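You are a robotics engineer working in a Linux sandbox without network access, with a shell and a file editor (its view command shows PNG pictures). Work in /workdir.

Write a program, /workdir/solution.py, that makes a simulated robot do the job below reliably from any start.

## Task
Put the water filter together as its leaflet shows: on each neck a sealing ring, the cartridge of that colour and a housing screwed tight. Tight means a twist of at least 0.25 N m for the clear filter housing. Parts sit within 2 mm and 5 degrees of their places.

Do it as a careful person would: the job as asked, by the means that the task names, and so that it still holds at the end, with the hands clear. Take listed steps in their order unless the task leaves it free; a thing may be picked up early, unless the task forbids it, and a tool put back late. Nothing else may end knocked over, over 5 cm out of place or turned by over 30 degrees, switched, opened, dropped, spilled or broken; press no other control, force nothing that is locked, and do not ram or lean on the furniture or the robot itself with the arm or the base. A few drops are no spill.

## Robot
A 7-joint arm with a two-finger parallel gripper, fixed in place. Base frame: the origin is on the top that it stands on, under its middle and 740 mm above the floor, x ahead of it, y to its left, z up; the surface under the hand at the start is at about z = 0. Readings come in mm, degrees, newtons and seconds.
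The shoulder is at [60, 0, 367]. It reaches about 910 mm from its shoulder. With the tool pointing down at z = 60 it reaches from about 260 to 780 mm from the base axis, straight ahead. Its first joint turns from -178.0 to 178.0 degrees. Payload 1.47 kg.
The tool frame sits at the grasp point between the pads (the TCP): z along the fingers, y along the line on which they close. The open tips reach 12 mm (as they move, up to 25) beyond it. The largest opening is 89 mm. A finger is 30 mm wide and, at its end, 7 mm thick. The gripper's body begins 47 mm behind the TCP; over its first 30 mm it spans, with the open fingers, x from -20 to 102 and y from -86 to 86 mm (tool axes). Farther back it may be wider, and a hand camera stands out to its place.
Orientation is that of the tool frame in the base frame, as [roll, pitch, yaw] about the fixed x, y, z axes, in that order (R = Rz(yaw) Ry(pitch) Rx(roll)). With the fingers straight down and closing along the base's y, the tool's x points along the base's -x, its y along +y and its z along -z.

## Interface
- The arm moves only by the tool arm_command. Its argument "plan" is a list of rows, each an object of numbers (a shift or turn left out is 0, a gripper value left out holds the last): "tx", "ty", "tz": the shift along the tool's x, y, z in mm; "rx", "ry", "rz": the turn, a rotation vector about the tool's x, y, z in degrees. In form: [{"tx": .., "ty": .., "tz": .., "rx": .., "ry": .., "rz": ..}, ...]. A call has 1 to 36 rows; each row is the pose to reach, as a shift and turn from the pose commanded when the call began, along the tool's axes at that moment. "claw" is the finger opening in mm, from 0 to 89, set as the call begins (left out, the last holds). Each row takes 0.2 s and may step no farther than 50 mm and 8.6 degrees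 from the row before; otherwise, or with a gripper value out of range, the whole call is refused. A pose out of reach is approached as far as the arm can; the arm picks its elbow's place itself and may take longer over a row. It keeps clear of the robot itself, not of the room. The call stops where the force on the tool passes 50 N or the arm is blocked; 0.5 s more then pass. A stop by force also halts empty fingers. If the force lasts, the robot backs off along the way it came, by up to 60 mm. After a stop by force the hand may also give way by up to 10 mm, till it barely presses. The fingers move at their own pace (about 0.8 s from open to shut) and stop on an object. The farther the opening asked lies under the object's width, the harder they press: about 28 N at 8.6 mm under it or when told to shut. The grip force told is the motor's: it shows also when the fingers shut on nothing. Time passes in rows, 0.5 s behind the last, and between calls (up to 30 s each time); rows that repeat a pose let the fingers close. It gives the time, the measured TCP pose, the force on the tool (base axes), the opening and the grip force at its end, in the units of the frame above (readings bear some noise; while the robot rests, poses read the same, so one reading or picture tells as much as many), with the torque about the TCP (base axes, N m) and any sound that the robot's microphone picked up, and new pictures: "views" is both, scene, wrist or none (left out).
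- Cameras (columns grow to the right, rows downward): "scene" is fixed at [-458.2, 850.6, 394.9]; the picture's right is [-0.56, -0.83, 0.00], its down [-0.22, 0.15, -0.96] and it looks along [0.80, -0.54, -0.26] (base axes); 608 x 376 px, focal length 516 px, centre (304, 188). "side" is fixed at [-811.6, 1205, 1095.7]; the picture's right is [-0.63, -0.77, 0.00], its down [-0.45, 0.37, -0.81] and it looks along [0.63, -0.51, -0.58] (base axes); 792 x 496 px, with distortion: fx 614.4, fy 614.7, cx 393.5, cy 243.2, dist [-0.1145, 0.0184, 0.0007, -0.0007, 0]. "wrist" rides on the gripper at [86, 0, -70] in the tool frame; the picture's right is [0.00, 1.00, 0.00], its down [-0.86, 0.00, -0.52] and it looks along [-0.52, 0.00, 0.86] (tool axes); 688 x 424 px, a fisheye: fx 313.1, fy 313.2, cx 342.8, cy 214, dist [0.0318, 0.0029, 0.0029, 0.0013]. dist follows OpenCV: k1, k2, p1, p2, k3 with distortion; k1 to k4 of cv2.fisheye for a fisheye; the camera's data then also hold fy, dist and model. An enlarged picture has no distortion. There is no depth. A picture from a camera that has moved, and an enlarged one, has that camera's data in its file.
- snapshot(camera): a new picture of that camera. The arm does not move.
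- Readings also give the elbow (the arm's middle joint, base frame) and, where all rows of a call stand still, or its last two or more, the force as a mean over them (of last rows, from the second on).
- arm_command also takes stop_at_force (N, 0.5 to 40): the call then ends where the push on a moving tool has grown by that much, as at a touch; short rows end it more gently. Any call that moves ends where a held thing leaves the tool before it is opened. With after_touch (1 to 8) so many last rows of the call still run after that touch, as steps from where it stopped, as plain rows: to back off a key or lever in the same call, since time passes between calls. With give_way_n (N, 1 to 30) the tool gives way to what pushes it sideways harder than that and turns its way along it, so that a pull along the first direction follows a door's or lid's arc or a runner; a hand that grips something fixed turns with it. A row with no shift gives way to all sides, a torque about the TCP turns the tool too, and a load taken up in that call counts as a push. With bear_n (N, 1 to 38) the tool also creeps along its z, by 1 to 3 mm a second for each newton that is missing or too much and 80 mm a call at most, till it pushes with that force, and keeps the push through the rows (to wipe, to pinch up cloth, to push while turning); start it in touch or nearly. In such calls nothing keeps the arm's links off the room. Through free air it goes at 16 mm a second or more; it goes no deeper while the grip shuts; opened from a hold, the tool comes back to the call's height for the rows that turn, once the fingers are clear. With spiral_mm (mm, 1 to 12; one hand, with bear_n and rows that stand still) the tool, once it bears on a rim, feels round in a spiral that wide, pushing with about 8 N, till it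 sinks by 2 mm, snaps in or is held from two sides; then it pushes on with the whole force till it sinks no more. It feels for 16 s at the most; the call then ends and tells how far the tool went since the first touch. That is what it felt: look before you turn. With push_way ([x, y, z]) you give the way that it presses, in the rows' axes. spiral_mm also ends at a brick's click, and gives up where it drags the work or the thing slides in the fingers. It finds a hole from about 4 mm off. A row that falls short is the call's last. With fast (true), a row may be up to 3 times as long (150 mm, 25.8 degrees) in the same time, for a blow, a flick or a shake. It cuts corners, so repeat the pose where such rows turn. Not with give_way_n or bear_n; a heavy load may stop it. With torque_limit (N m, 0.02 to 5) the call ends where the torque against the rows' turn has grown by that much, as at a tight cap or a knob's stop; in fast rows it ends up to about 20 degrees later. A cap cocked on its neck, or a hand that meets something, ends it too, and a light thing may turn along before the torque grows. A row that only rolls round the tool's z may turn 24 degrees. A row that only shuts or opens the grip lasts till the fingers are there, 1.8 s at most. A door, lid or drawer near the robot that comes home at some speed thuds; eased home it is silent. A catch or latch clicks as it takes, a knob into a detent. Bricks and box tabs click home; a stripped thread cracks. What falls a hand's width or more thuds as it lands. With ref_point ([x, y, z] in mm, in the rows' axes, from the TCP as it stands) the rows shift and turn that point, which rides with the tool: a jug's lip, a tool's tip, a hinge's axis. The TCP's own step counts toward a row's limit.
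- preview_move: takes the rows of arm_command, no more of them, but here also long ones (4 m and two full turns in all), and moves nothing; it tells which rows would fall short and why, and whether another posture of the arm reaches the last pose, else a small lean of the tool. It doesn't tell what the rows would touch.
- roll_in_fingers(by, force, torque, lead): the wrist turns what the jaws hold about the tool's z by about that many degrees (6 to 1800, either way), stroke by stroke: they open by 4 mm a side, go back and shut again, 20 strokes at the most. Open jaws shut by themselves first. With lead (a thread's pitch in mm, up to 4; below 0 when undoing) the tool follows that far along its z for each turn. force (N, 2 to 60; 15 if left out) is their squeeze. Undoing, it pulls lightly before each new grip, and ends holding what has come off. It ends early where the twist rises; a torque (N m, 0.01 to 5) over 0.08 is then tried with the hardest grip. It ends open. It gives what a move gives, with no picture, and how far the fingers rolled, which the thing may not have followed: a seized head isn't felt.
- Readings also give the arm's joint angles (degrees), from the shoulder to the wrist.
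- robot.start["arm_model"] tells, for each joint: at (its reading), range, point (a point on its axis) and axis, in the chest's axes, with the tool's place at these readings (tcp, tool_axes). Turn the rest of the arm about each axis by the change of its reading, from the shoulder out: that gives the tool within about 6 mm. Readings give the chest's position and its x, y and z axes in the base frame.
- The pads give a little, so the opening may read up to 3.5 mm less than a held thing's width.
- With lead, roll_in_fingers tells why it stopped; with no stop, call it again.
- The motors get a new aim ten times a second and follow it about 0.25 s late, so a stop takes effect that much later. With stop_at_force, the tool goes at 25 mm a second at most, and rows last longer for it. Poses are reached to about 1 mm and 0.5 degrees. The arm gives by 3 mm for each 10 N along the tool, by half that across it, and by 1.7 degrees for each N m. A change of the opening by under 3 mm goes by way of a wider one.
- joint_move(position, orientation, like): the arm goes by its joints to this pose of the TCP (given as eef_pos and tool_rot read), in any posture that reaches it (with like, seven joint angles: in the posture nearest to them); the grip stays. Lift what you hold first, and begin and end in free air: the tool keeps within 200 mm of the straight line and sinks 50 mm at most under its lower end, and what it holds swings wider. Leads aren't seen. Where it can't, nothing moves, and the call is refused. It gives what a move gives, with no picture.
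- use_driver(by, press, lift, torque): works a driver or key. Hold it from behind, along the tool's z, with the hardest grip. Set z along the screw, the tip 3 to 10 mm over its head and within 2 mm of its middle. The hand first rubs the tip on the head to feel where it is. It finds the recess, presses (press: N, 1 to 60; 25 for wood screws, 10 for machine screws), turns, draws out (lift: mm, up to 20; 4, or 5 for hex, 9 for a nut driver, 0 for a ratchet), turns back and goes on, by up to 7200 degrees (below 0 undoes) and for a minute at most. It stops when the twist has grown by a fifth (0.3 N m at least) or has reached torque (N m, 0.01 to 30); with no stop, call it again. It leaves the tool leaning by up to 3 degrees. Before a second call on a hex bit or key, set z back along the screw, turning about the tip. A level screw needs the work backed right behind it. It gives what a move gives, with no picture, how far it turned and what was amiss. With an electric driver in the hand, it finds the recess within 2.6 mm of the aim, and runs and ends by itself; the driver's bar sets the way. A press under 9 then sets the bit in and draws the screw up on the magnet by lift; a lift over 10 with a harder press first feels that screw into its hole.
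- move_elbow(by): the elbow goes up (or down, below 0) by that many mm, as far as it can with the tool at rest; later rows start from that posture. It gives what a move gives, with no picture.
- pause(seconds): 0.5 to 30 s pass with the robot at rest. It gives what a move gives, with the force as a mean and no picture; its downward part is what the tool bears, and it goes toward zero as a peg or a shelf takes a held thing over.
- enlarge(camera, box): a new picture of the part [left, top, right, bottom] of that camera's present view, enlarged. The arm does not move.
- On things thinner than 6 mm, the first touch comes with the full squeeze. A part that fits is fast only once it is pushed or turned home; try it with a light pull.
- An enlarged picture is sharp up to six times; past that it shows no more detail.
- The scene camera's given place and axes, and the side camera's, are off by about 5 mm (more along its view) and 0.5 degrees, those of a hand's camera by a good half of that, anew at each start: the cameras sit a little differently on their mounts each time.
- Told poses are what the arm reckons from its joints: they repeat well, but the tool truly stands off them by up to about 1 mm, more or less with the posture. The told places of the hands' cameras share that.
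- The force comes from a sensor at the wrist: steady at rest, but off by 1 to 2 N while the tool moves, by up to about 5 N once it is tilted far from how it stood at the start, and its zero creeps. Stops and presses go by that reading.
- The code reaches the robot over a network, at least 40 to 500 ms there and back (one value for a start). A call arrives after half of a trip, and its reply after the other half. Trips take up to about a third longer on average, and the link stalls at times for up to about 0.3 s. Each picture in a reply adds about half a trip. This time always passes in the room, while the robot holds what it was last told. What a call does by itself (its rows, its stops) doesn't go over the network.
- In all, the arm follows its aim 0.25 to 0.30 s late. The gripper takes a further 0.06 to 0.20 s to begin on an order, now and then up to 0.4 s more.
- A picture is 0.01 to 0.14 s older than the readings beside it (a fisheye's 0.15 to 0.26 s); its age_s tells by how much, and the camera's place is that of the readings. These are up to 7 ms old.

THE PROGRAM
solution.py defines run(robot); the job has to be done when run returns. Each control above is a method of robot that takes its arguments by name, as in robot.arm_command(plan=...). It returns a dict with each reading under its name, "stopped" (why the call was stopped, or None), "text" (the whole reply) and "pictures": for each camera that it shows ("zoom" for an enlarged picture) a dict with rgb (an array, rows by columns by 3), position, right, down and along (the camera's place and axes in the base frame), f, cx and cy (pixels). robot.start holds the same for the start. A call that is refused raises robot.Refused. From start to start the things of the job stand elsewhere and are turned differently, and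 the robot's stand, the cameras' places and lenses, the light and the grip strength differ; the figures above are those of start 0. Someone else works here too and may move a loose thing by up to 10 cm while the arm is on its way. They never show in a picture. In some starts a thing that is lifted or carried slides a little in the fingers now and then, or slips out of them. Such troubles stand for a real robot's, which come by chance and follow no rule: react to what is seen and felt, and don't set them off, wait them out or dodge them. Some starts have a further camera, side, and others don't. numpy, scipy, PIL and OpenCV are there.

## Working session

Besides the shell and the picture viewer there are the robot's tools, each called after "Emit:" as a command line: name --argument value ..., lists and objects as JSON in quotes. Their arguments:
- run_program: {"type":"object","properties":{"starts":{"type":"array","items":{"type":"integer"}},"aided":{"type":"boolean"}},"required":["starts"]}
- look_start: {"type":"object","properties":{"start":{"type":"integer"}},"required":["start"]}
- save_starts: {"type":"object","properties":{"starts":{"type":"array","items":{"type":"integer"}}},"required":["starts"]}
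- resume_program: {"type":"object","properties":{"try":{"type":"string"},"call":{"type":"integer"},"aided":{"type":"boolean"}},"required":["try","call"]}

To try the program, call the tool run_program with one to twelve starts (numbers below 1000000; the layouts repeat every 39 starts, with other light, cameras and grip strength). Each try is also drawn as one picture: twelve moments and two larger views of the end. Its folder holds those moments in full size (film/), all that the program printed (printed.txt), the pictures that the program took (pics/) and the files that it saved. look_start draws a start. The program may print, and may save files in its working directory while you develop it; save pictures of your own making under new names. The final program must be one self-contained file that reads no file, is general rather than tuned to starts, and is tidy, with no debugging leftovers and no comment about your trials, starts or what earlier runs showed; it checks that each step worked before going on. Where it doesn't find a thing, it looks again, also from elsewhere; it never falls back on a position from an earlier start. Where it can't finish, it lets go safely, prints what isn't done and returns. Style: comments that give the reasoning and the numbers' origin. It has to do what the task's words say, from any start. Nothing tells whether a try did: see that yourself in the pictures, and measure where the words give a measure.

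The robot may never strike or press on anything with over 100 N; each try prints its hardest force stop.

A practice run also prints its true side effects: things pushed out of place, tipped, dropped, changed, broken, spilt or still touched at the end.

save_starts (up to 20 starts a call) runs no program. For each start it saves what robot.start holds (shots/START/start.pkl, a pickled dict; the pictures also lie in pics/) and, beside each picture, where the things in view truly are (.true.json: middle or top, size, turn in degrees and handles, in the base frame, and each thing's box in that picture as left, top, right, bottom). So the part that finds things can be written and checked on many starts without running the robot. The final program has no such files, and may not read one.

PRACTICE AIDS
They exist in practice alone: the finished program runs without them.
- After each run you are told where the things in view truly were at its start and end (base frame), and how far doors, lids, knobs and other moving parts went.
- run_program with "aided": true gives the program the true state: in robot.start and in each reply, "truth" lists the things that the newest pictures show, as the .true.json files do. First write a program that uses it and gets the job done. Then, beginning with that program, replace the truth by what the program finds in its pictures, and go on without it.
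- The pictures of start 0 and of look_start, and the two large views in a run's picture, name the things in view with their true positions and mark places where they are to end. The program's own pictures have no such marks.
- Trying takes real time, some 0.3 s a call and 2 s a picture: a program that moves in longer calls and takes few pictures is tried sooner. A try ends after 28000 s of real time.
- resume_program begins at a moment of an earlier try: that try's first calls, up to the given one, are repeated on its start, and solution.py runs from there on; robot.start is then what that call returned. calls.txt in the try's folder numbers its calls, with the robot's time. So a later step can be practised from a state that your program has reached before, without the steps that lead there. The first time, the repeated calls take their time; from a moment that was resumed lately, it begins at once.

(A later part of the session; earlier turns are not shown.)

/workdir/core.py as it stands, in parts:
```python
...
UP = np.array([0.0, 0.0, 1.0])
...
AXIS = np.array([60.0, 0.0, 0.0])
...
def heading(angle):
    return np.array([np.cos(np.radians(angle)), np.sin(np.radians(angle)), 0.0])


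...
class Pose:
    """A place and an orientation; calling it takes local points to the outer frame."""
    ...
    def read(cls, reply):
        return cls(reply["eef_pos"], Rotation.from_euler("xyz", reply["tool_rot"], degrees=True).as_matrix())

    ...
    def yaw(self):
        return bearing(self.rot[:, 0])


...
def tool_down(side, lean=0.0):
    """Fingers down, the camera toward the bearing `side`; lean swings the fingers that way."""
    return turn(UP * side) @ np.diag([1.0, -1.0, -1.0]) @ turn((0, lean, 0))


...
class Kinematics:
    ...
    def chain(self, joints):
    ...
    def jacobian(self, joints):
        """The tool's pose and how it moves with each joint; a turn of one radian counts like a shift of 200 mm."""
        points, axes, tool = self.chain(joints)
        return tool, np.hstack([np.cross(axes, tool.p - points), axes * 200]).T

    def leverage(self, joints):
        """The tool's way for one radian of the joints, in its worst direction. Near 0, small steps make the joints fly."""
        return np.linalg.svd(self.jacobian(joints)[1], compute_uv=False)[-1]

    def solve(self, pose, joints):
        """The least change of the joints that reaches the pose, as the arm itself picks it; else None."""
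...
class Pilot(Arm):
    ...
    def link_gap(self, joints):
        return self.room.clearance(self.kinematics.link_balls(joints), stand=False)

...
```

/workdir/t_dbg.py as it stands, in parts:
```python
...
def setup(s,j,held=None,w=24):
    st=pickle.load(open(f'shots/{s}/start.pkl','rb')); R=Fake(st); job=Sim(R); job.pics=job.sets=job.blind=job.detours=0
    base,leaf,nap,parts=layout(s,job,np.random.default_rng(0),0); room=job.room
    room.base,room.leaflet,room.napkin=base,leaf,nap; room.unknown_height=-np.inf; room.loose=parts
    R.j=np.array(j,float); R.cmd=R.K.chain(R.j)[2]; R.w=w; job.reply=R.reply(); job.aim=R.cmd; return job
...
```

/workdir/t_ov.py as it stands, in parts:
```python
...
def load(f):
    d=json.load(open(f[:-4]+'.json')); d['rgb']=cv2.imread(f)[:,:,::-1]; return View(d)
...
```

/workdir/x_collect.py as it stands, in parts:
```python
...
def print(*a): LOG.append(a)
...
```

```bash
cd /workdir && cat src/9_job.py
```

```text
# ---------------------------------------------------------------- the job

# Places of the board's frame to look at: the board and the table round it, then the table's outskirts.
NEAR_SPOTS = ((-380, -130), (-380, 130), (-130, 100), (-130, -100), (120, -30), (150, 130), (370, 100), (370, -100))
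FAR_SPOTS = ((480, 220), (480, -220), (250, -270), (0, -270), (-250, -270), (-500, -220), (-500, 220), (-20, 0))
# The task asks for 0.25 N m; a third more covers the wrist sensor's error.
TIGHT = 0.33
STROKE = 240
ATTEMPTS = 8


class Job(Hand):
    """Finds the kit and fits its parts in the leaflet's order, checking each."""

    def __init__(self, robot):
        super().__init__(robot)
        self.labels = None
        self.surveyed = False

    def missing(self, kind):
        return (1 if kind in COLOURS else 3) - sum(stack.count(kind) for stack in self.room.stacks)

    def find_table(self):
        """Finds the board, by which the table and the walls are known, turning the camera about if need be."""
        views = [View(picture) for picture in self.robot.start["pictures"].values()]
        self.room.board = find_board(views)
        self.go(raised(self.aim, LEAFLET_HEIGHT + 55))
        for twist in (-120, -40, 40, 120):
            if self.room.board is None:
                self.follow(sweep(self.aim, Pose(self.aim.p, tool_down(bearing(self.aim.p - AXIS) + twist)), 30.0))
                views.append(self.snapshot())
                self.room.board = find_board(views)
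        if self.room.board is None:
            raise Trouble("the parts board is not to be seen")

    def look_round(self, spots):
        targets = [self.room.board((x, y, 0)) for x, y in spots]
        if flat_distance(targets[-1], self.pose.p) < flat_distance(targets[0], self.pose.p):
            targets.reverse()
        views = []
        for target in targets:
            if self.face(target, 410, bearing(target - AXIS), (20, 5, -10, -25)):
                # Open fingers hide the least.
                self.open_to(89.0)
                views.append(self.snapshot())
        if not views:
            raise Trouble("the arm finds no way to look round")
        return views

    def find_fixtures(self, views):
        room = self.room
        room.board = find_board(views, room.board) or room.board
        self.gain = white_balance(views, room.board)
        for view in views:
            view.gain = self.gain
        room.leaflet = find_leaflet(views, room.board) or room.leaflet
        room.napkin = find_napkin(views, room.board) or room.napkin
        base = find_base(views, room.board)
        if room.leaflet is None or (base or room.base) is None:
            raise Trouble("the filter base or the leaflet is not to be seen")
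        # Close-ups tell the base's place far better, as long as it has stayed there.
        if base is not None and (room.base is None or flat_distance(base.p, room.base.p) > 10 or abs(wrap(base.yaw - room.base.yaw)) > 6):
            room.base = base.shifted(UP * (0.0 if room.base is None else room.base.p[2]))

    def neck_area(self, indices):
        return np.vstack([self.room.base(grid(NECK_X[index] + np.array([-25, 25]), (-48, 25), (DECK, RIM))) for index in indices])

    def base_views(self):
        middle = self.room.neck(1, 50)
        sides = bearing(middle - AXIS) + np.array([-110, 0, 110])
        if lean_and_twist(self.pose)[1] > 0:
            sides = sides[::-1]
        distance = 215 + 30 * max(map(len, self.room.stacks))
        return [self.close_up(self.neck_area(range(3))) for side in sides if self.face(middle, distance, side)]

    def calibrate(self):
        """Measures the base and, by turning the hand over it, the camera's true mount; reads the labels."""
        views = self.base_views()
        mount, base, quality = fit_mount(views, self.room.base) if len(views) > 1 else (None, None, 0.0)
        if quality < GOOD_FIT:
            self.room.base = None
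            raise Trouble("the filter base could not be measured")
        self.mount, self.room.base = mount, base
        for view in views:
            view.correct(mount)
        self.labels = read_labels(views, base)

    def find_loose_parts(self, views):
        """Lists the parts that are not fitted yet; True if all were seen clearly."""
        room = self.room
        room.unknown_height, room.loose = -np.inf, []
        for view in views:
            view.correct(self.mount)
        masks = [open_mask(view, room) for view in views]
        fitted, complete = room.parts(), True
        for kind in filter(self.missing, SIZE):
            found = [(part, match) for part, match in find_parts(views, masks, room, kind, 1 if kind in COLOURS else 3)
                     if all(other.kind != kind or np.linalg.norm(other.pose.p - part.pose.p) > 20 for other in fitted)]
            found = found[:self.missing(kind)]
            room.loose += [part for part, _ in found]
            complete &= sum(match > 0.55 for _, match in found) == self.missing(kind)
        return complete

    def survey(self, thorough):
        """Looks over the whole table and finds everything anew."""
        room = self.room
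        if room.board is None:
            self.find_table()
        room.unknown_height, room.loose = max(room.unknown_height, OVER_PARTS), []
        views = self.look_round(NEAR_SPOTS + (FAR_SPOTS if thorough else ()))
        known = room.base
        self.find_fixtures(views)
        room.unknown_height = OVER_PARTS
        if self.labels is None:
            self.calibrate()
        elif room.base is not known or thorough:
            base, quality = fit_base(self.base_views(), room.base, room.parts())
            room.base = base if quality > GOOD_FIT - 0.1 else room.base
        if not self.find_loose_parts(views) and not thorough:
            room.unknown_height = OVER_PARTS
            self.find_loose_parts(views + self.look_round(FAR_SPOTS))
        self.surveyed = True

    def over_neck(self, index, bottom, rot):
        return self.carrying(self.room.neck(index, bottom + self.held.length / 2), UP, rot)

    def carry_to(self, index, bottom):
        """Brings the held part over a neck, if possible with the camera on the labels' side."""
        kind = self.held.kind
        hand = np.vstack([finger_balls(CLEAR_WIDTH[kind]), PALM_BALLS])
        lowest = RIM if kind == "ring" else SEAT[kind]
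        turns = [tool_down(self.room.base.yaw - 90 + side) for side in sorted(range(-165, 181, 15), key=abs)]
        goals = (self.over_neck(index, bottom, rot) for rot in turns
                 if self.room.clearance(placed(hand, self.over_neck(index, lowest, rot)), over_support=15.0) > 8)
        if self.travel(goals, lambda goal: straight(goal, goal.shifted(UP * (lowest - bottom - 4)), 10.0)) is None:
            raise Trouble("there is no way to the neck")

    def align(self, index, bottom):
        """Lines the held part up with the neck. Both are measured in one picture, so the camera's errors cancel."""
        room = self.room
        for _ in range(3):
            nearby = [other for other in range(3) if abs(other - index) < 2]
            view = self.close_up(np.vstack([self.neck_area(nearby), self.held.moved(self.pose).outline_points()]))
            self.measure_held(view)
            if abs(angle_in_hand(self.held)) > 15:
                raise Trouble("the %s has turned in the fingers" % name_of(self.held.kind))
            base, quality = fit_base([view], room.base, room.parts() + [self.held.moved(self.pose)])
            if quality < GOOD_FIT - 0.1:
                raise Trouble("the filter base is not where it was")
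            room.base = base
            goal = self.over_neck(index, bottom, self.aim.rot)
            near = np.linalg.norm(goal.p - self.pose.p) < 6
            self.go(goal, 15.0)
            if near:
                return
        raise Trouble("the %s does not stay put in the fingers" % name_of(self.held.kind))

    def held_bottom(self):
        return self.room.base.local(self.pose(self.held.end(-1)))[2]

    def lower(self, index, deepest, force):
        """Lowers the held part onto the neck. A ring has only 0.7 mm of play: it comes down anew if the joints stick off the middle."""
        rot = self.aim.rot
        self.feel(self.over_neck(index, deepest, rot), force)
        for _ in range(2):
            if self.held.kind == "ring" and flat_distance(self.pose(self.held.pose.p), self.room.neck(index)) > 0.5:
                self.go(self.over_neck(index, RIM + 8, rot))
                self.feel(self.over_neck(index, deepest, rot), force)

    def place(self, index):
        """Puts the held part on a neck and lets go of it."""
        kind = self.held.kind
        # A housing has to pass over its cartridge.
        hover = DECK + SIZE["white"][1] + 14 if kind == "housing" else RIM + 20
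        self.carry_to(index, hover)
        # A ring is let go at the rim, where the inner finger lands, and drops round the neck.
        # A cartridge sticks 9 mm short of home, and a housing rests on the thread 6 mm short.
        deepest, highest = {"ring": (RIM - 4, RIM + 4), "housing": (SEAT[kind], RIM - 3)}.get(kind, (SEAT[kind], RIM - 5))
        for again in (False, True):
            self.align(index, hover)
            self.lower(index, deepest, 3.0 if kind == "ring" else 5.0)
            if again and kind != "ring" and highest < self.held_bottom() < RIM + 2:
                self.push_down(9.0, spiral_mm=3.0)
            if self.held_bottom() < highest:
                if kind in COLOURS:
                    self.push_down(15.0)
                return self.release()
            self.rejoin()
            self.go(self.aim.shifted(UP * (hover - self.held_bottom())), 12.0)
        raise Trouble("the %s does not go onto its neck" % name_of(kind))

    def come_over(self, part, index, height, sides, roll=0):
        """Brings the empty hand over a part on its neck, the camera toward the first bearing of `sides` that leaves room.

        Gives the pose at `height` to go down to; a roll by `roll` degrees from there is clear too.
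        """
        def work(above):
            down = plunge(above)
            return down + [down[-1] @ Pose(rot=turn(UP * angle)) for angle in range(12, roll + 1, 12)]

        balls = self.balls(self.opening)
        goals = (Pose(self.room.neck(index, height + STAND_OFF), tool_down(side)) for side in sides)
        above = self.travel((goal for goal in goals if all(
            self.room.clearance(placed(balls, pose), but=part, over_support=10.0) > 4 for pose in work(goal))), work)
        if above is None:
            raise Trouble("something is in the hand's way at the neck")
        return above.shifted(-UP * STAND_OFF)

    def press_home(self, part, index):
        """Presses a cartridge down by its top, or a ring that hangs askew by its high side, the neck between the fingers."""
        opening, force = (45.0, 6.0) if part.kind == "ring" else (0.0, 20.0)
        self.open_to(opening)
        across = bearing(part.pose.z) + 90
        sides = sorted(across + np.arange(0, 360, 15), key=lambda side: abs(heading(side - across)[1]))
        self.feel(self.come_over(part, index, SEAT[part.kind] + part.length + tip_depth(opening) + 0.5, sides), 4.0)
        self.push_down(force)
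        self.withdraw()

    def screw_tight(self, part, index):
        """Turns a housing till it is tight: some three turns, by the tube just under its dome."""
        self.open_to(CLEAR_WIDTH["housing"])
        # The hand is wound back before each stroke, which keeps the last joint well within its range.
        sides = bearing(part.pose.p - AXIS) + STROKE / 2 + np.array([0, 15, -15, 30, -30])
        grip = self.come_over(part, index, SEAT["housing"] + part.length - 9, sides, STROKE)
        if self.feel(grip, 5.0):
            raise Trouble("the fingers met something on the way to the housing")
        for _ in range(8):
            self.take_reply(self.robot.roll_in_fingers(by=STROKE, force=20, torque=TIGHT, lead=PITCH))
            if self.reply["stopped"]:
                break
            self.rejoin()
            back = [self.aim @ Pose(rot=turn(-UP * angle)) for angle in range(20, STROKE + 1, 20)]
            self.follow(back + straight(back[-1], Pose(np.r_[grip.p[:2], self.aim.p[2]], grip.rot), 10.0))
        stopped = self.reply["stopped"] or "it keeps turning"
        self.withdraw()
        if "torque asked for" not in stopped:
            raise Trouble("the housing did not come tight: " + stopped)

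    def sits_home(self, part, index):
        """Looks at a part on its neck. The task allows 2 mm and 5 degrees; a little is kept for the measuring."""
        home = self.room.seated(part.kind, index)
        view = self.close_up(home.outline_points())
        seen, quality = fit_part([view], home, self.room.parts(part) + self.room.necks(), (0.5, 0.5, 5, 3, 3, 3))
        return quality > GOOD_FIT - 0.1 and np.linalg.norm(seen.pose.p - home.pose.p) < 1.6 and seen.tilt < 4

    def is_on_neck(self, part, index):
        """Whether a part is far enough down on a neck to be pressed or screwed home."""
        lower_end = self.room.base.local(part.end(-1)) - (NECK_X[index], 0, 0)
        return np.hypot(*lower_end[:2]) < 3 and lower_end[2] < RIM - 2 and part.tilt < (30 if part.kind == "ring" else 6)

    def fit(self, kind, index):
        room = self.room
        parts = [part for part in room.loose if part.kind == kind]
        if not parts:
            raise Trouble("the %s is not to be seen" % name_of(kind))
        part = min(parts, key=lambda part: flat_distance(part.pose.p, room.neck(index)))
        for _ in range(2):
            self.examine(part)
            if not self.is_on_neck(part, index):
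                self.fetch(part)
                part = self.place(index)
            elif kind != "housing":
                self.press_home(part, index)
            if kind == "housing":
                self.screw_tight(part, index)
            if self.sits_home(part, index):
                room.loose.remove(part)
                room.stacks[index].append(kind)
                return
        raise Trouble("the %s does not sit home" % name_of(kind))

    def next_step(self):
        """The kind and the neck that are due: the leaflet has all rings first, then the cartridges, then the housings."""
        room = self.room
        level = min(map(len, room.stacks))
        steps = [(("ring", self.labels[index], "housing")[level], index) for index, stack in enumerate(room.stacks) if len(stack) == level]
        # A part that has been left on a neck is seen to first.
        return min(steps, key=lambda step: not any(
            part.kind == step[0] and flat_distance(part.pose.p, room.neck(step[1])) < 30 for part in room.loose))

    def assemble(self):
        failures = 0
        while min(map(len, self.room.stacks)) < 3 and failures < ATTEMPTS:
            try:
                if not self.surveyed:
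                    self.survey(thorough=failures > 1)
                self.fit(*self.next_step())
                failures = 0
            except (Trouble, self.robot.Refused) as trouble:
                print("Looking again, because", trouble)
                failures, self.surveyed = failures + 1, False
                self.let_go()

    def finish(self):
        """Takes the hand well clear and tells what is not done."""
        with suppress(Trouble, self.robot.Refused):
            self.go(raised(self.aim, 300.0))
        for index, stack in enumerate(self.room.stacks):
            for name in ("ring", "cartridge", "housing")[len(stack):]:
                print("Not done: the %s of neck %d from the inlet" % (name, index + 1))
        if min(map(len, self.room.stacks)) == 3:
            print("The filter is put together.")


def run(robot):
    job = Job(robot)
    job.assemble()
    job.finish()
```

```bash
cd /workdir && cat t_plan.py t_dbg.py dev_log.py build.sh resume.sh ed.py; export OMP_NUM_THREADS=1 OPENBLAS_NUM_THREADS=1; ./build.sh dev_log.py; timeout 300 python3 t_plan.py -v 12 | cut -c1-200 | head -90
```

```text
"""offline planner test: python3 t_plan.py [-v] [-r seed] layouts..."""
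import sys,pickle,glob,json,time,traceback
import core
from core import *
np.set_printoptions(suppress=True,precision=0,linewidth=200)
def things(s):
    th={}
    for f in glob.glob(f'shots/{s}/pics/*.true.json'):
        for t in json.load(open(f))['things']: th[(t['name'],tuple(t['centre']))]=t
    return list(th.values())
class Refused(Exception): pass
class Fake:
    Refused=Refused
    def __init__(s,start):
        s.start=start; s.K=Kinematics(start); s.j=np.array(start['joint angles']); s.cmd=Pose.read(start); s.w=88.8; s.grip=0; s.t=0; s.calls=0; s.lev=99; s.rolls=0; s.hops=0; s.jump=0; s.short=0
    def reply(s,stopped=None):
        s.calls+=1; _,_,P=s.K.chain(s.j); pts=s.K.chain(s.j)[0]
        return {'eef_pos':P.p.tolist(),'tool_rot':Rotation.from_matrix(P.rot).as_euler('xyz',degrees=True).tolist(),'joint angles':s.j.tolist(),'gripper_width':s.w,'grasp_force':0,'stopped':stopped,'time':s.t,'elbow':pts[3],'force':[0,0,0]}
    def poses(s,plan): return [s.cmd@Pose((r['tx'],r['ty'],r['tz']),turn((r['rx'],r['ry'],r['rz']))) for r in plan]
    def run(s,poses):
        for P in poses:
            j=s.K.solve(P,s.j)
            if j is None: s.short+=1; s.cmd=s.K.chain(s.j)[2]; return
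            s.jump=max(s.jump,np.abs(j-s.j)[:6].max()); s.j=j; s.cmd=P; s.lev=min(s.lev,s.K.leverage(j)); s.t+=.2
    def arm_command(s,plan,claw=None,**k):
        if claw is not None: s.w=max(claw,s.grip if claw==0 else 0); s.t+=1
        s.run(s.poses(plan)); s.t+=.5; return s.reply()
    def preview_move(s,plan): return {'text':'ok' if s.K.track(s.poses(plan),s.j) else 'fall short'}
    def joint_move(s,position,orientation,like):
        s.j=np.array(like); s.cmd=s.K.chain(s.j)[2]; s.t+=1.5; s.hops+=1; return s.reply()
    def roll_in_fingers(s,by,**k):
        s.rolls+=1; s.run([s.cmd@Pose(rot=turn(UP*a)) for a in range(12,by+1,12)]); s.t+=8; s.w=72
        return s.reply('torque asked for' if s.rolls%2==0 else None)
V='-v' in sys.argv
class Sim(Job):
    def close_up(self,*a): self.pics+=1; return None
    def snapshot(self): self.pics+=1; return View(self.lens)
    def measure_held(self,view): pass
    def take(self,part,grips):
        self.robot.grip=GRIP_WIDTH[part.kind]; r=super().take(part,grips); self.robot.grip=0
        if V and r: print('   took',part.kind,part.pose.p,'angle %.0f'%angle_in_hand(self.held),self.joints)
        return r
    def set_down(self):
        self.sets+=1; p=super().set_down(); p.pose=resting(p,self.room).pose
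        if V: print('   set',p.kind,p.pose.p,p.pose.z*57,self.joints)
        return p
    def sits_home(self,part,index): return True
    def travel(self,goals,work=lambda g:[]):
        t=time.time(); h=self.robot.hops; r=super().travel(goals,work)
        if V and (r is None or self.robot.hops>h or time.time()-t>3): print('     travel',sys._getframe(1).f_code.co_name,None if r is None else r.p,'hops',self.robot.hops-h,self.joints,'%.1fs'%(time.time()-t))
        if r is None and sys._getframe(1).f_code.co_name=='face': self.blind+=1
        self.detours+=self.robot.hops>h
        return r
core.measure_part=lambda views,part,b,room:(part,1.0)
core.fit_part=lambda views,part,*a,**k:(part,1.0)
core.fit_base=lambda views,base,*a:(base,1.0)
core.upside_down=lambda v,p:False
def layout(s,job,rng,shake):
    T=things(s); rings=[t for t in T if 'ring' in t['name']]; y=rings[0]['yaw']+180
    r=np.array([t['centre'] for t in rings]); B=Pose.flat(*(r.mean(0)[:2]+215*heading(y)[:2]),y)
    if len(rings)!=3 or B.local(AXIS)[1]>0:
        b=[t for t in T if 'board' in t['name']][0]; B=Pose.flat(*b['centre'][:2],b['yaw'])
    room=job.room; room.board=B; base=B@Pose((-15,-60,0))
    L=[t for t in T if 'leaflet' in t['name']]
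    leaf=(Pose.flat(*L[0]['centre'][:2],L[0]['yaw']) if L else B@Pose((50,275,0)))@Pose((0,-91,0))
    N=[t for t in T if 'napkin' in t['name']]; nap=(np.r_[N[0]['centre'][:2],0],110.) if N else None
    parts=[Part('ring',B@Pose((-215,v,22))) for v in (-95,0,95)]
    for t in T:
        k='housing' if 'housing' in t['name'] else t['name'].split()[0] if 'cartridge' in t['name'] else None
        if k: parts.append(Part(k,Pose.along(t['centre'],heading(t['yaw']+rng.choice([90,-90])) if t['tilt']>45 else UP)))
    if not L:
        def gap(u):
            room.leaflet=B@Pose((u,184,0)); return min(30,min(room.fixture_distance(p.outline_points()).min() for p in parts))
        room.unknown_height=-np.inf; leaf=B@Pose((max((50,20,80,-11,110),key=gap),184,0)); room.leaflet=None; room.unknown_height=LEAFLET_HEIGHT
    return base,leaf,nap,parts
def one(s,seed):
    rng=np.random.default_rng(seed); st=pickle.load(open(f'shots/{s}/start.pkl','rb')); R=Fake(st); job=Sim(R); job.pics=job.sets=job.blind=job.detours=0
    base,leaf,nap,parts=layout(s,job,rng,0); room=job.room; t0=time.time(); note=''
    try:
        job.go(raised(job.aim,320)); job.look_round(NEAR_SPOTS)
        room.base,room.leaflet,room.napkin=base,leaf,nap; room.unknown_height=OVER_PARTS
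        nb=len(job.base_views()); job.labels=COLOURS; room.unknown_height=-np.inf; room.loose=parts
        if nb<3: note+=' baseviews%d'%nb
        if seed:
            for p in parts:
                if rng.random()<.4:
                    for _ in range(30):
                        q=Part(p.kind,p.pose.shifted(heading(rng.uniform(0,360))*rng.uniform(30,100)))
                        if seed%2==0 and q.kind!='ring': q.pose=Pose.along(q.pose.p,heading(rng.uniform(0,360)))
                        q=resting(q,room); pts=q.outline_points()
                        if room.clearance(np.c_[pts,np.zeros(len(pts))],but=p,over_support=10)>9 and np.ptp(room.floor(pts))==0 and room.floor(pts)[0]<DECK and (np.abs(room.board.local(q.pose.p)[:2])<TABLE_HALF-40).all(): p.pose=q.pose; break
        while min(map(len,room.stacks))<3:
            k,i=job.next_step()
            if not any(p.kind==k for p in room.loose): room.stacks[i].append(k); note+=' no-'+k; continue
            if V: print('fit',k,i)
            try: job.fit(k,i)
            except Trouble as e:
                p=min((p for p in room.loose if p.kind==k),key=lambda p:flat_distance(p.pose.p,room.neck(i)),default=None)
                note+=' FAIL[%s %d: %s %s]'%(k,i,e,None if p is None else (p.pose.p,p.pose.z*57,round(flat_distance(p.pose.p,AXIS))))
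                if job.held is None and p is not None: room.loose.remove(p)
                job.held=None; room.stacks[i].append(k); job.let_go()
    except Exception: note+=traceback.format_exc()[-500:]
    print(s,seed,'t%.0f calls %d pics %d sets %d blind %d detours %d hops %d lev %.0f jump %.0f short %d cpu %.0f'%(R.t,R.calls,job.pics,job.sets,job.blind,job.detours,R.hops,R.lev,R.jump,R.short,time.time()-t0),note,flush=True)
if __name__=='__main__':
    a=[x for x in sys.argv[1:] if x!='-v']; seed=0
    if a and a[0]=='-r': seed=int(a[1]); a=a[2:]
    for s in map(int,a): one(s,seed)
import sys; sys.argv=sys.argv[:1]
from t_plan import *
def setup(s,j,held=None,w=24):
    st=pickle.load(open(f'shots/{s}/start.pkl','rb')); R=Fake(st); job=Sim(R); job.pics=job.sets=job.blind=job.detours=0
    base,leaf,nap,parts=layout(s,job,np.random.default_rng(0),0); room=job.room
    room.base,room.leaflet,room.napkin=base,leaf,nap; room.unknown_height=-np.inf; room.loose=parts
    R.j=np.array(j,float); R.cmd=R.K.chain(R.j)[2]; R.w=w; job.reply=R.reply(); job.aim=R.cmd; return job
if __name__=='__main__':
  for j in ([-38,-45,-79,169,-69,48,142],[58,-35,-98,165,-77,36,-8]):
    job=setup(21,j); K=job.kinematics; print(job.aim.p,job.link_gap(job.joints),K.leverage(job.joints))
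    jj=job.joints
    for P in straight(job.aim,raised(job.aim,300),20):
        jj=K.solve(P,jj)
        if jj is None: print('none'); break
        print(P.p,jj,round(K.leverage(jj)),round(job.link_gap(jj)),round(job.gap(P)),K.chain(jj)[0][3])


# ---- development tracing (not part of the final program)
import time as _time, pickle as _pickle, traceback as _tb
np.set_printoptions(suppress=True, precision=1, linewidth=200)
_J = []; _V = [0]; _T0 = _time.time(); _DEPTH = [0]; _N = [0]
def _fmt(o):
    if isinstance(o, Part): return '%s@%s/%s' % (o.kind, o.pose.p, np.round(o.pose.z * 57.3, 0))
    if isinstance(o, Pose): return 'P%s/y%.1f/l%.0f' % (o.p, o.yaw, min(angle_between(o.z, -UP), angle_between(o.z, UP)))
    if isinstance(o, (float, np.floating)): return '%.2f' % o
    if isinstance(o, (tuple, list)): return '(' + ', '.join(map(_fmt, o[:6])) + ')'
    if isinstance(o, View): return 'V'
    if isinstance(o, (int, str, bool, type(None), np.ndarray, np.bool_)): return str(o)
    return '.'
def _log(*a):
    t = _J[0].reply['time'] if _J else 0
    with open('log.txt', 'a') as f: f.write('%4d %5.0f %4.0f ' % (_N[0], t, _time.time() - _T0) + ' ' * _DEPTH[0] + ' '.join(x if isinstance(x, str) else _fmt(x) for x in a) + '\n')
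def _wrap(owner, name, args=0, enter=False, state=False):
    fn = globals()[name] if owner is None else getattr(owner, name)
    def w(*a, **k):
        shown = _fmt(list(a[1:1 + args])) if args else ''
        if enter: _log('>' + name, shown); _DEPTH[0] += 1
        try: r = fn(*a, **k)
        except Exception as e:
            if enter: _DEPTH[0] -= 1
            _log('!' + name, repr(e)[:200]); raise
        if enter: _DEPTH[0] -= 1
        if not enter or r is not None or state:
            j = _J[0] if _J else None
            _log(name, '' if enter else shown, '->', r, *(('|', j.pose, 'w%.1f' % j.opening, 'F', np.array(j.reply['force']), 'J', j.joints.round(), j.reply.get('stopped')) if state else ()))
        return r
    if owner is None: globals()[name] = w
    else: setattr(owner, name, w)
for _n in ('find_base', 'find_leaflet', 'find_napkin', 'find_parts', 'fit_base', 'fit_mount', 'fit_part', 'bore_shade', 'read_labels'): _wrap(None, _n)
_mp = measure_part
def measure_part(*a):
    g = globals(); keep = g['fit_part']; g['fit_part'] = _FP
    try: r = _mp(*a)
    finally: g['fit_part'] = keep
    _log('measure_part', r); return r
_FP = fit_part.__closure__[[c.cell_contents.__class__.__name__ for c in fit_part.__closure__].index('function')].cell_contents
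for _n in ('feel', 'push_down', 'claw'): _wrap(Arm, _n, 1, state=True)
_wrap(Pilot, 'travel', state=True); _wrap(Pilot, 'fly_by_joints', 2)
for _n in ('examine', 'take', 'set_down', 'let_go', 'release'): _wrap(Hand, _n, 1, True)
for _n in ('survey', 'fit', 'place', 'align', 'screw_tight', 'press_home', 'sits_home'): _wrap(Job, _n, 2, True)
_mh = Hand.measure_held
def _measure_held(self, view):
    before = self.held; _mh(self, view); _log('held', before, '=>', self.held)
Hand.measure_held = _measure_held
def _plain(o):
    if isinstance(o, Pose): return ('P', o.p, o.rot)
    if isinstance(o, Part): return ('T', o.kind, _plain(o.pose))
    if isinstance(o, list): return [_plain(x) for x in o]
    return o
def _object(o):
    if isinstance(o, tuple) and isinstance(o[0], str): return Pose(o[1], o[2]) if o[0] == 'P' else Part(o[1], _object(o[2]))
    if isinstance(o, list): return [_object(x) for x in o]
    return o
_ns = Job.next_step
def _next_step(self):
    state = {k: _plain(getattr(self, k)) for k in ('mount', 'gain', 'labels', 'aim', 'camera')}
    state['lens'] = dict(self.lens, rgb=self.lens['rgb'].shape)
    _pickle.dump((state, {k: _plain(v) for k, v in vars(self.room).items()}), open('state_%03d.pkl' % _N[0], 'wb'))
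    return _ns(self)
Job.next_step = _next_step
_STATE = None
def _make(robot):
    if _STATE is None: job = Job(_Robot(robot))
    else:
        import base64
        _N[0] = _STATE[0]; state, room = _pickle.loads(base64.b64decode(_STATE[1]))
        state['lens']['rgb'] = np.zeros(state['lens']['rgb'], np.uint8)
        proxy = _Robot(robot); proxy.start = dict(robot.start, pictures={'wrist': state['lens']})
        job = Job(proxy); job.surveyed = True
        for k, v in state.items(): setattr(job, k, _object(v))
        for k, v in room.items(): setattr(job.room, k, _object(v))
    _J.append(job); return job
class _Robot:
    def __init__(self, r): self._r = r; self.start = r.start; self.Refused = r.Refused
    def __getattr__(self, n):
        fn = getattr(self._r, n)
        def w(**k):
            r = fn(**k); _N[0] += 1
            if n in ('roll_in_fingers', 'move_elbow', 'joint_move'): _log(n, np.array(r['eef_pos']), np.array(r['joint angles']).round(), np.array(r['torque']) * 100, r.get('fingers rolled'), r.get('strokes'), r.get('stopped'))
            elif n == 'arm_command' and r.get('stopped') and 'stop_at_force' not in k: _log('STOP', r['stopped'])
            elif n in ('enlarge', 'snapshot'): _log('pic', n)
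            if 'sound' in r: _log('SOUND', str(r['sound']))
            return r
        return w
def run(robot):
    job = _make(robot)
    try:
        job.assemble(); job.finish()
    except Exception:
        _log(_tb.format_exc()); print(_tb.format_exc()[-600:])
    _log('end', job.room.stacks)
#!/bin/bash
# usage: ./build.sh [extra files appended]
cd /workdir; cat src/[0-9]*.py > core.py; cat core.py "$@" > solution.py; python3 -m py_compile solution.py
#!/bin/bash
# usage: ./resume.sh runs/NNN_startS CALL [extras]  -> builds solution.py with that state
cd /workdir; echo "_STATE = ($2, '$(base64 -w0 $1/state_$(printf %03d $2).pkl)')" > _state.py; shift; shift; ./build.sh dev_log.py _state.py "$@"
def sub(p, pairs):
    s=open(p).read()
    for a,b in pairs:
        assert s.count(a)==1,(p,a[:60],s.count(a))
        s=s.replace(a,b)
    open(p,'w').write(s)
def between(p,a,b,new):
    s=open(p).read(); i=s.index(a); j=s.index(b,i) if b else len(s); open(p,'w').write(s[:i]+new+s[j:])
     travel face None hops 0 [-20. -50.  -9. 165. -10.  45.   8.] 0.0s
     travel face [ 109. -290.  315.] hops 5 [-81. -40.   0. 154.   0.  60.   0.] 0.6s
     travel face None hops 0 [-104.  -32.  -12.  154.  -11.   37.    8.] 0.0s
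     travel face None hops 0 [-104.  -32.  -12.  154.  -11.   37.    8.] 0.0s
     travel face None hops 0 [-104.  -32.  -12.  154.  -11.   37.    8.] 0.0s
fit ring 0
     travel take [308.  47.  95.] hops 6 [-97.  58.  85. 165. -85.  58. -70.] 1.3s
   took ring [293.  32.  22.] angle 0 [-87.  60.  69. 161. -99.  55. -64.]
fit ring 1
     travel face [355. -29. 147.] hops 6 [ -6. -11.   0. 164.  -0.  27.  46.] 1.1s
   took ring [360. -35.  22.] angle 0 [ -4.  18.   0. 158.  -0.   3.  42.]
     travel carry_to [ 176. -155.  101.] hops 6 [-106.  -57.   88.  177.   86.   57.   78.] 2.5s
fit ring 2
     travel take [ 412. -117.   95.] hops 3 [-18.  12.   0. 149.   0.  18.  27.] 1.0s
   took ring [ 427. -102.   22.] angle 0 [-18.  23.   0. 148.   0.   9.  27.]
     travel carry_to [ 134. -183.  101.] hops 5 [ -16.  -39.  -81.  176.  -77.   40. -141.] 4.8s
fit white 0
     travel face None hops 0 [ -23.  -44.  -72.  178.  -70.   44. -146.] 9.2s
     travel face None hops 0 [ -23.  -44.  -72.  178.  -70.   44. -146.] 9.9s
fit black 1
     travel face None hops 0 [ -23.  -44.  -72.  178.  -70.   44. -146.] 9.9s
     travel face None hops 0 [ -23.  -44.  -72.  178.  -70.   44. -146.] 9.3s
fit orange 2
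     travel face None hops 0 [ -23.  -44.  -72.  178.  -70.   44. -146.] 8.9s
     travel face None hops 0 [ -23.  -44.  -72.  178.  -70.   44. -146.] 9.7s
fit housing 0
     travel face None hops 0 [ -23.  -44.  -72.  178.  -70.   44. -146.] 10.4s
     travel face None hops 0 [ -23.  -44.  -72.  178.  -70.   44. -146.] 9.0s
fit housing 1
     travel face None hops 0 [ -23.  -44.  -72.  178.  -70.   44. -146.] 9.7s
     travel face None hops 0 [ -23.  -44.  -72.  178.  -70.   44. -146.] 9.6s
fit housing 2
     travel face None hops 0 [ -23.  -44.  -72.  178.  -70.   44. -146.] 10.8s
     travel face None hops 0 [ -23.  -44.  -72.  178.  -70.   44. -146.] 10.3s
12 0 t147 calls 86 pics 19 sets 0 blind 16 detours 6 hops 31 lev 34 jump 10 short 8 cpu 130  baseviews0 FAIL[ring 2: the arm did not arrive: it fell short (array([ 116., -194.,   54.]), array([ 0., -0
```

```bash
cd /workdir && ls shots/12 shots/12/pics; cat shots/12/pics/*scene*.true.json | python3 -c "
import json,sys
for t in json.load(sys.stdin)['things']: print(t['name'],t['centre'],t.get('size'),t.get('yaw'),t.get('tilt'))"; cat src/4_sight.py
```

```text
shots/12:
pics
start.pkl

shots/12/pics:
000_scene.json
000_scene.png
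000_scene.true.json
000_side.json
000_side.png
000_side.true.json
000_wrist.json
000_wrist.png
000_wrist.true.json
red sealing ring [293.0, 32.0, 22.0] [53.0, 53.0, 4.0] 45.0 0
white filter cartridge [172.0, -343.0, 52.0] [32.0, 32.0, 80.0] -85.0 0
red sealing ring [360.0, -35.0, 22.0] [53.0, 53.0, 4.0] 45.0 0
black filter cartridge [-38.0, -377.0, 52.0] [32.0, 32.0, 80.0] -146.0 0
red sealing ring [427.0, -102.0, 22.0] [53.0, 53.0, 4.0] 45.0 0
orange filter cartridge [105.0, -462.0, 52.0] [32.0, 32.0, 80.0] 69.0 0
clear filter housing [483.0, -36.0, 63.0] [51.0, 51.0, 102.0] 75.0 0
clear filter housing [390.0, 61.0, 63.0] [51.0, 51.0, 102.0] -141.0 0
clear filter housing [310.0, 181.0, 51.0] [51.0, 51.0, 102.0] -15.0 0
filter leaflet [368.0, -406.0, 133.0] [420.0, 193.0, 265.0] -136.0 0
green parts board [208.0, -187.0, 10.0] [740.0, 300.0, 20.0] -135.0 0
filter base [151.0, -150.0, 79.0] [351.0, 92.0, 135.0] -135.0 0


# ---------------------------------------------------------------- pictures

class View:
    """One picture with its camera's model; `tool` is the hand's pose for wrist pictures."""

    def __init__(self, picture, tool=None, opening=None):
        self.rgb = picture["rgb"]
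        u, _, v = np.linalg.svd(np.array([picture["right"], picture["down"], picture["along"]], float).T)
        self.told = self.pose = Pose(picture["position"], u @ v)
        self.focal = np.array([picture["f"], picture.get("fy", picture["f"])], float)
        self.centre = np.array([picture["cx"], picture["cy"]], float)
        self.model, self.lens = picture.get("model"), picture.get("dist")
        self.tool, self.opening = tool, opening
        self.size = np.array(self.rgb.shape[1::-1])
        self.gain = np.ones(3)

    def correct(self, mount):
        """Applies the error of the camera's mount, a small pose in the tool frame."""
        self.pose = self.tool @ mount @ self.tool.inverse() @ self.told

    def bend(self, square):
        k = self.lens
        if self.model == "fisheye":
            return 1 + square * (k[0] + square * (k[1] + square * (k[2] + square * k[3])))
        return 1 + square * (k[0] + square * k[1]) if self.model else 1.0

    def pixels(self, points):
        """Where points show; those behind the camera or past the lens's range land far outside."""
        q = self.pose.local(points)
        across = np.hypot(q[..., :1], q[..., 1:2]) + 1e-9
        angle = np.minimum(np.arctan2(across, q[..., 2:]), 1.5)
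        radius = angle if self.model == "fisheye" else np.tan(angle)
        return q[..., :2] / across * radius * self.bend(np.minimum(radius, 1.3) ** 2) * self.focal + self.centre

    def rays(self, pixels):
        q = (np.asarray(pixels, float) - self.centre) / self.focal
        bent = np.linalg.norm(q, axis=-1, keepdims=True) + 1e-9
        radius = bent
        for _ in range(6):
            radius = bent / self.bend(radius ** 2)
        angle = radius if self.model == "fisheye" else np.arctan(radius)
        return np.concatenate([q / bent * np.sin(angle), np.cos(angle)], -1) @ self.pose.rot.T

    def on_level(self, pixels, z):
        rays = self.rays(pixels)
        return self.pose.p + rays * (z - self.pose.p[2]) / np.minimum(rays[..., 2:], -0.05)

    def shows(self, pixels, border=0):
        return ((pixels >= border) & (pixels <= self.size - 1 - border)).all(-1)

    def sample(self, image, pixels):
        """The image's values at the pixels, and 0 outside it."""
        flat = np.asarray(pixels, np.float32).reshape(-1, 2)
        padded = np.zeros((-(-len(flat) // 1024) * 1024, 2), np.float32)
        padded[:len(flat)] = np.clip(flat, -9, 9999)
        values = cv2.remap(image, padded.reshape(-1, 1024, 2), None, cv2.INTER_LINEAR)
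        return values.reshape((-1,) + image.shape[2:])[:len(flat)].reshape(pixels.shape[:-1] + image.shape[2:])

    def scale(self, points):
        """Pixels for each mm at the points."""
        return self.focal[0] / np.linalg.norm(points - self.pose.p, axis=-1)

    def paint(self, mask, points):
        """Clears the mask over a convex body, given by points all along its edges."""
        hull = cv2.convexHull(np.clip(self.pixels(points), -3000, 3000).astype(np.int32))
        cv2.fillConvexPoly(mask, hull, 0.0)

    @cached_property
    def free(self):
        """1 where the picture shows the room, 0 on the fingers and outside the fisheye's circle."""
        mask = np.ones(self.rgb.shape[:2], np.float32)
        if self.model == "fisheye":
            mask *= cv2.circle(np.zeros_like(mask), tuple(self.centre.astype(int)), int(self.focal[0] * 1.08), 1.0, -1)
        if self.tool is not None:
            balls = finger_balls(self.opening)
            for side, radius in itertools.product((-1, 1), set(balls[:, 3])):
                picked = balls[(balls[:, 1] * side > 0) & (balls[:, 3] == radius), :3]
                corners = picked[:, None] + (radius + 0.5) * grid(*[(-1, 1)] * 3)
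                self.paint(mask, self.tool(corners.reshape(-1, 3)))
        return mask

    @cached_property
    def tones(self):
        """Redness, blueness and brightness as logarithms; grey things have neither of the first two."""
        blurred = cv2.GaussianBlur(self.rgb.astype(np.float32), (0, 0), 0.7 if self.model else 1.3)
        r, g, b = np.log(np.moveaxis(blurred * self.gain.astype(np.float32), -1, 0) + 4)
        return np.dstack([r - g, b - g, g])

    @cached_property
    def likeness(self):
        """For each kind of thing, how much each pixel has its colour, from 0 to 1.

        The limits lie between the redness and blueness measured on the things: ring 0.7 and
        -0.15, orange 0.5 and -0.9, wood 0.25 and -0.45, board -0.26 and -0.17, deck -0.13
        and 0.07, the housing's blue -0.45 and 0.4.
        """
        red, blue, light = np.moveaxis(self.tones, -1, 0)
        light = np.exp(light)
        # Grey things take on some of the board's green and the table's brown; dark ones are grainy.
        green, brown, grain = -0.84 * red - 0.54 * blue, 0.54 * red - 0.84 * blue, 2 / light
        grey = ramp(np.abs(green - 0.02) - grain, 0.18, 0.11) * ramp(np.abs(brown - 0.05) - grain, 0.15, 0.1)
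        return {"ring": ramp(red, 0.33, 0.48) * ramp(blue, -0.45, -0.3),
                "housing": np.maximum(ramp(blue - red, 0.33, 0.52), 0.35 * ramp(blue, -0.1, -0.02) * ramp(light, 50, 70)),
                "orange": ramp(red, 0.3, 0.4) * ramp(blue, -0.55, -0.68),
                "white": grey * ramp(light, 65, 115),
                "black": grey * ramp(light, 120, 80),
                "deck": ramp(np.hypot(red + 0.13, blue - 0.07), 0.1, 0.06) * ramp(light, 70, 110)}


def ramp(value, zero, one):
    return np.clip((value - zero) / (one - zero), 0, 1)
```

Emit:
look_start --start 12

```text
time: 0.0
eef_pos: [448.9, -187.3, 302.1]
tool_rot: [-180.0, 0.2, 179.9]
force: [0.0, 0.0, 0.0]
torque: [0.0, 0.0, 0.0]
gripper_width: 88.8
grasp_force: 0.0
joint angles: [-42.1, -5.9, 15.9, 127.5, 2.0, 58.0, 152.8]
elbow: [84.0, -3.0, 664.3]
chest position: [-0.0, 0.0, 366.9]
chest axes: [[1.0, -0.0002, 0.0], [0.0002, 1.0, 0.0], [0.0, 0.0, 1.0]]
pictures: runs/022_start12/pics/000_scene.png, runs/022_start12/pics/000_wrist.png, runs/022_start12/pics/000_side.png
```

View /workdir/runs/022_start12/pics/000_side.png

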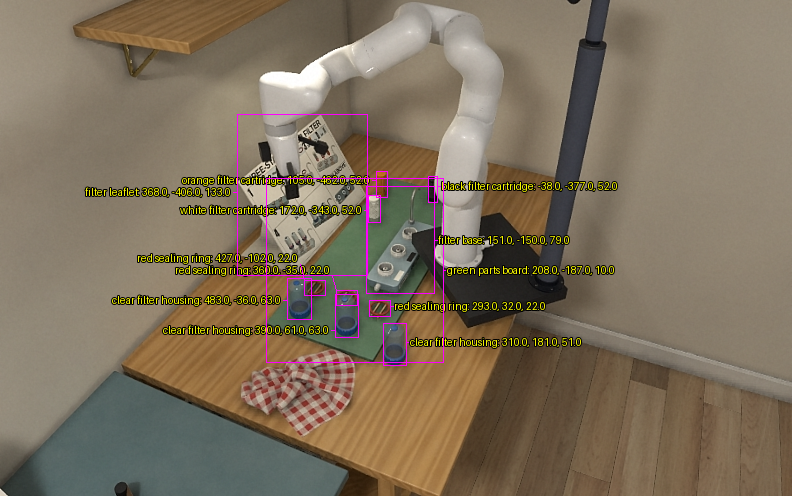

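View /workdir/runs/022_start12/pics/000_scene.png

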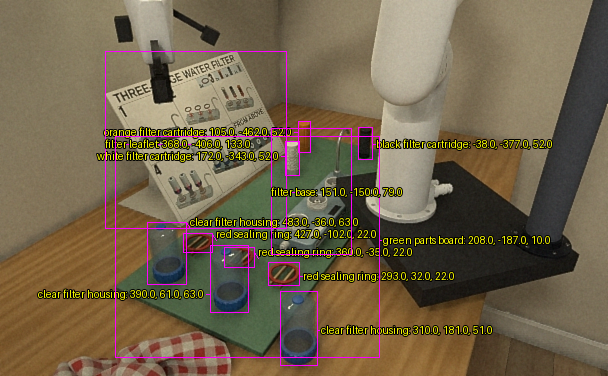

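```bash
cd /workdir && export OMP_NUM_THREADS=1 OPENBLAS_NUM_THREADS=1 && cat > t_man.py <<'E'
from t_dbg import *
job=setup(12,[-20,-20,0,150,0,40,0]); K=job.kinematics
print(K.limits.T, K.stretched[0].round(), K.stretched[1].round(1))
def manifold(P,j):
    out=[]
    for sign in (1,-1):
        q=j.copy(); prev=None; lst=[]
        for i in range(200):
            n=np.linalg.svd(K.jacobian(q)[1])[2][-1]
            n=n*(sign*np.sign(n[4]) if prev is None else np.sign(n@prev)); prev=n
            q2=K.solve(P,q+n*5)
            if q2 is None or np.abs(q2-q).max()<1: break
            q=q2; lst.append(q)
        out=lst[::-1]+[j] if sign==1 else out+lst
    return out
for r,z in ((180,81),(200,81),(180,137),(220,81),(260,81)):
    P=Pose(AXIS+heading(-50)*r+UP*z,tool_down(-50+150))
    j=K.solve(P,np.array([-50,0,0,160,150,-20,0.]))
    print(r,z,j)
    if j is None: continue
    for q in manifold(P,j)[::5]: print('   ',q,'lev %.0f gap %.0f'%(K.leverage(q),job.link_gap(q)))
E
python3 t_man.py
```

```text
[[-175. -116. -175.   -3. -175.  -95. -175.]
 [ 175.  118.  175.  181.  175.  178.  175.]] [[  60.   -0.  367.]
 [  60.   -0.  367.]
 [  60.    0.  660.]
 [ 112.   -0.  660.]
 [  35.    0. 1002.]
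 [  35.    0. 1002.]
 [ -41.    0. 1099.]] [[ 0.  0.  1.]
 [ 0.  1.  0.]
 [ 0.  0.  1.]
 [ 0.  1. -0.]
 [ 0.  0.  1.]
 [ 0.  1.  0.]
 [ 0.  0.  1.]]
180 81 None
200 81 None
180 137 None
220 81 None
260 81 None
```

```bash
cd /workdir && export OMP_NUM_THREADS=1 OPENBLAS_NUM_THREADS=1 && python3 - <<'E'
s=open('t_man.py').read()
s=s.replace("tool_down(-50+150))","tool_down(-50+180))").replace("np.array([-50,0,0,160,150,-20,0.])","np.array([-50,10,0,165,160,-10,-20.])")
open('t_man.py','w').write(s)
E
python3 t_man.py
```

```text
[[-175. -116. -175.   -3. -175.  -95. -175.]
 [ 175.  118.  175.  181.  175.  178.  175.]] [[  60.   -0.  367.]
 [  60.   -0.  367.]
 [  60.    0.  660.]
 [ 112.   -0.  660.]
 [  35.    0. 1002.]
 [  35.    0. 1002.]
 [ -41.    0. 1099.]] [[ 0.  0.  1.]
 [ 0.  1.  0.]
 [ 0.  0.  1.]
 [ 0.  1. -0.]
 [ 0.  0.  1.]
 [ 0.  1.  0.]
 [ 0.  0.  1.]]
180 81 None
200 81 None
180 137 None
220 81 None
260 81 None
```

```bash
cd /workdir && export OMP_NUM_THREADS=1 OPENBLAS_NUM_THREADS=1 && cat > t_man2.py <<'E'
from t_dbg import *
job=setup(12,[-20,-20,0,150,0,40,0]); K=job.kinematics
for j in ([0,0,0,150,0,30,0],[0,0,0,150,170,-30,0],[0,-20,0,170,170,-30,0],[0,-40,0,170,170,-50,0],[0,-40,0,170,0,50,0],[0,0,0,178,0,2,0],[0,20,0,178,0,-18,0],[0,20,0,178,170,18,0]):
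    pts,ax,T=K.chain(np.array(j,float)); print(j,T.p,T.z*57,T.yaw.__round__(),pts[3],pts[5],round(K.leverage(np.array(j,float))))
E
python3 t_man2.py
```

```text
[0, 0, 0, 150, 0, 30, 0] [427.  -0. 155.] [ -0.  -0. -57.] 0 [112.  -0. 660.] [351.  -0. 402.] 67
[0, 0, 0, 150, 170, -30, 0] [277. -33. 157.] [  0.  -5. -57.] -171 [112.  -0. 660.] [351.  -0. 402.] 45
[0, -20, 0, 170, 170, -30, 0] [174. -33. 157.] [  0.  -5. -57.] -171 [  9.  -0. 660.] [247.  -0. 402.] 53
[0, -40, 0, 170, 170, -50, 0] [150. -41. 220.] [  0.  -8. -56.] -174 [-88.   0. 625.] [224.  -0. 464.] 75
[0, -40, 0, 170, 0, 50, 0] [300.  -0. 217.] [ -0.  -0. -57.] 0 [-88.   0. 625.] [224.  -0. 464.] 105
[0, 0, 0, 178, 0, 2, 0] [278.  -0.  74.] [ -0.  -0. -57.] 0 [112.  -0. 660.] [202.  -0. 320.] 6
[0, 20, 0, 178, 0, -18, 0] [254.  -0.  28.] [ -0.  -0. -57.] 0 [210.  -0. 624.] [177.  -0. 275.] 50
[0, 20, 0, 178, 170, 18, 0] [101.   1.  28.] [ -0.   3. -57.] -170 [210.  -0. 624.] [177.  -0. 275.] 53
```

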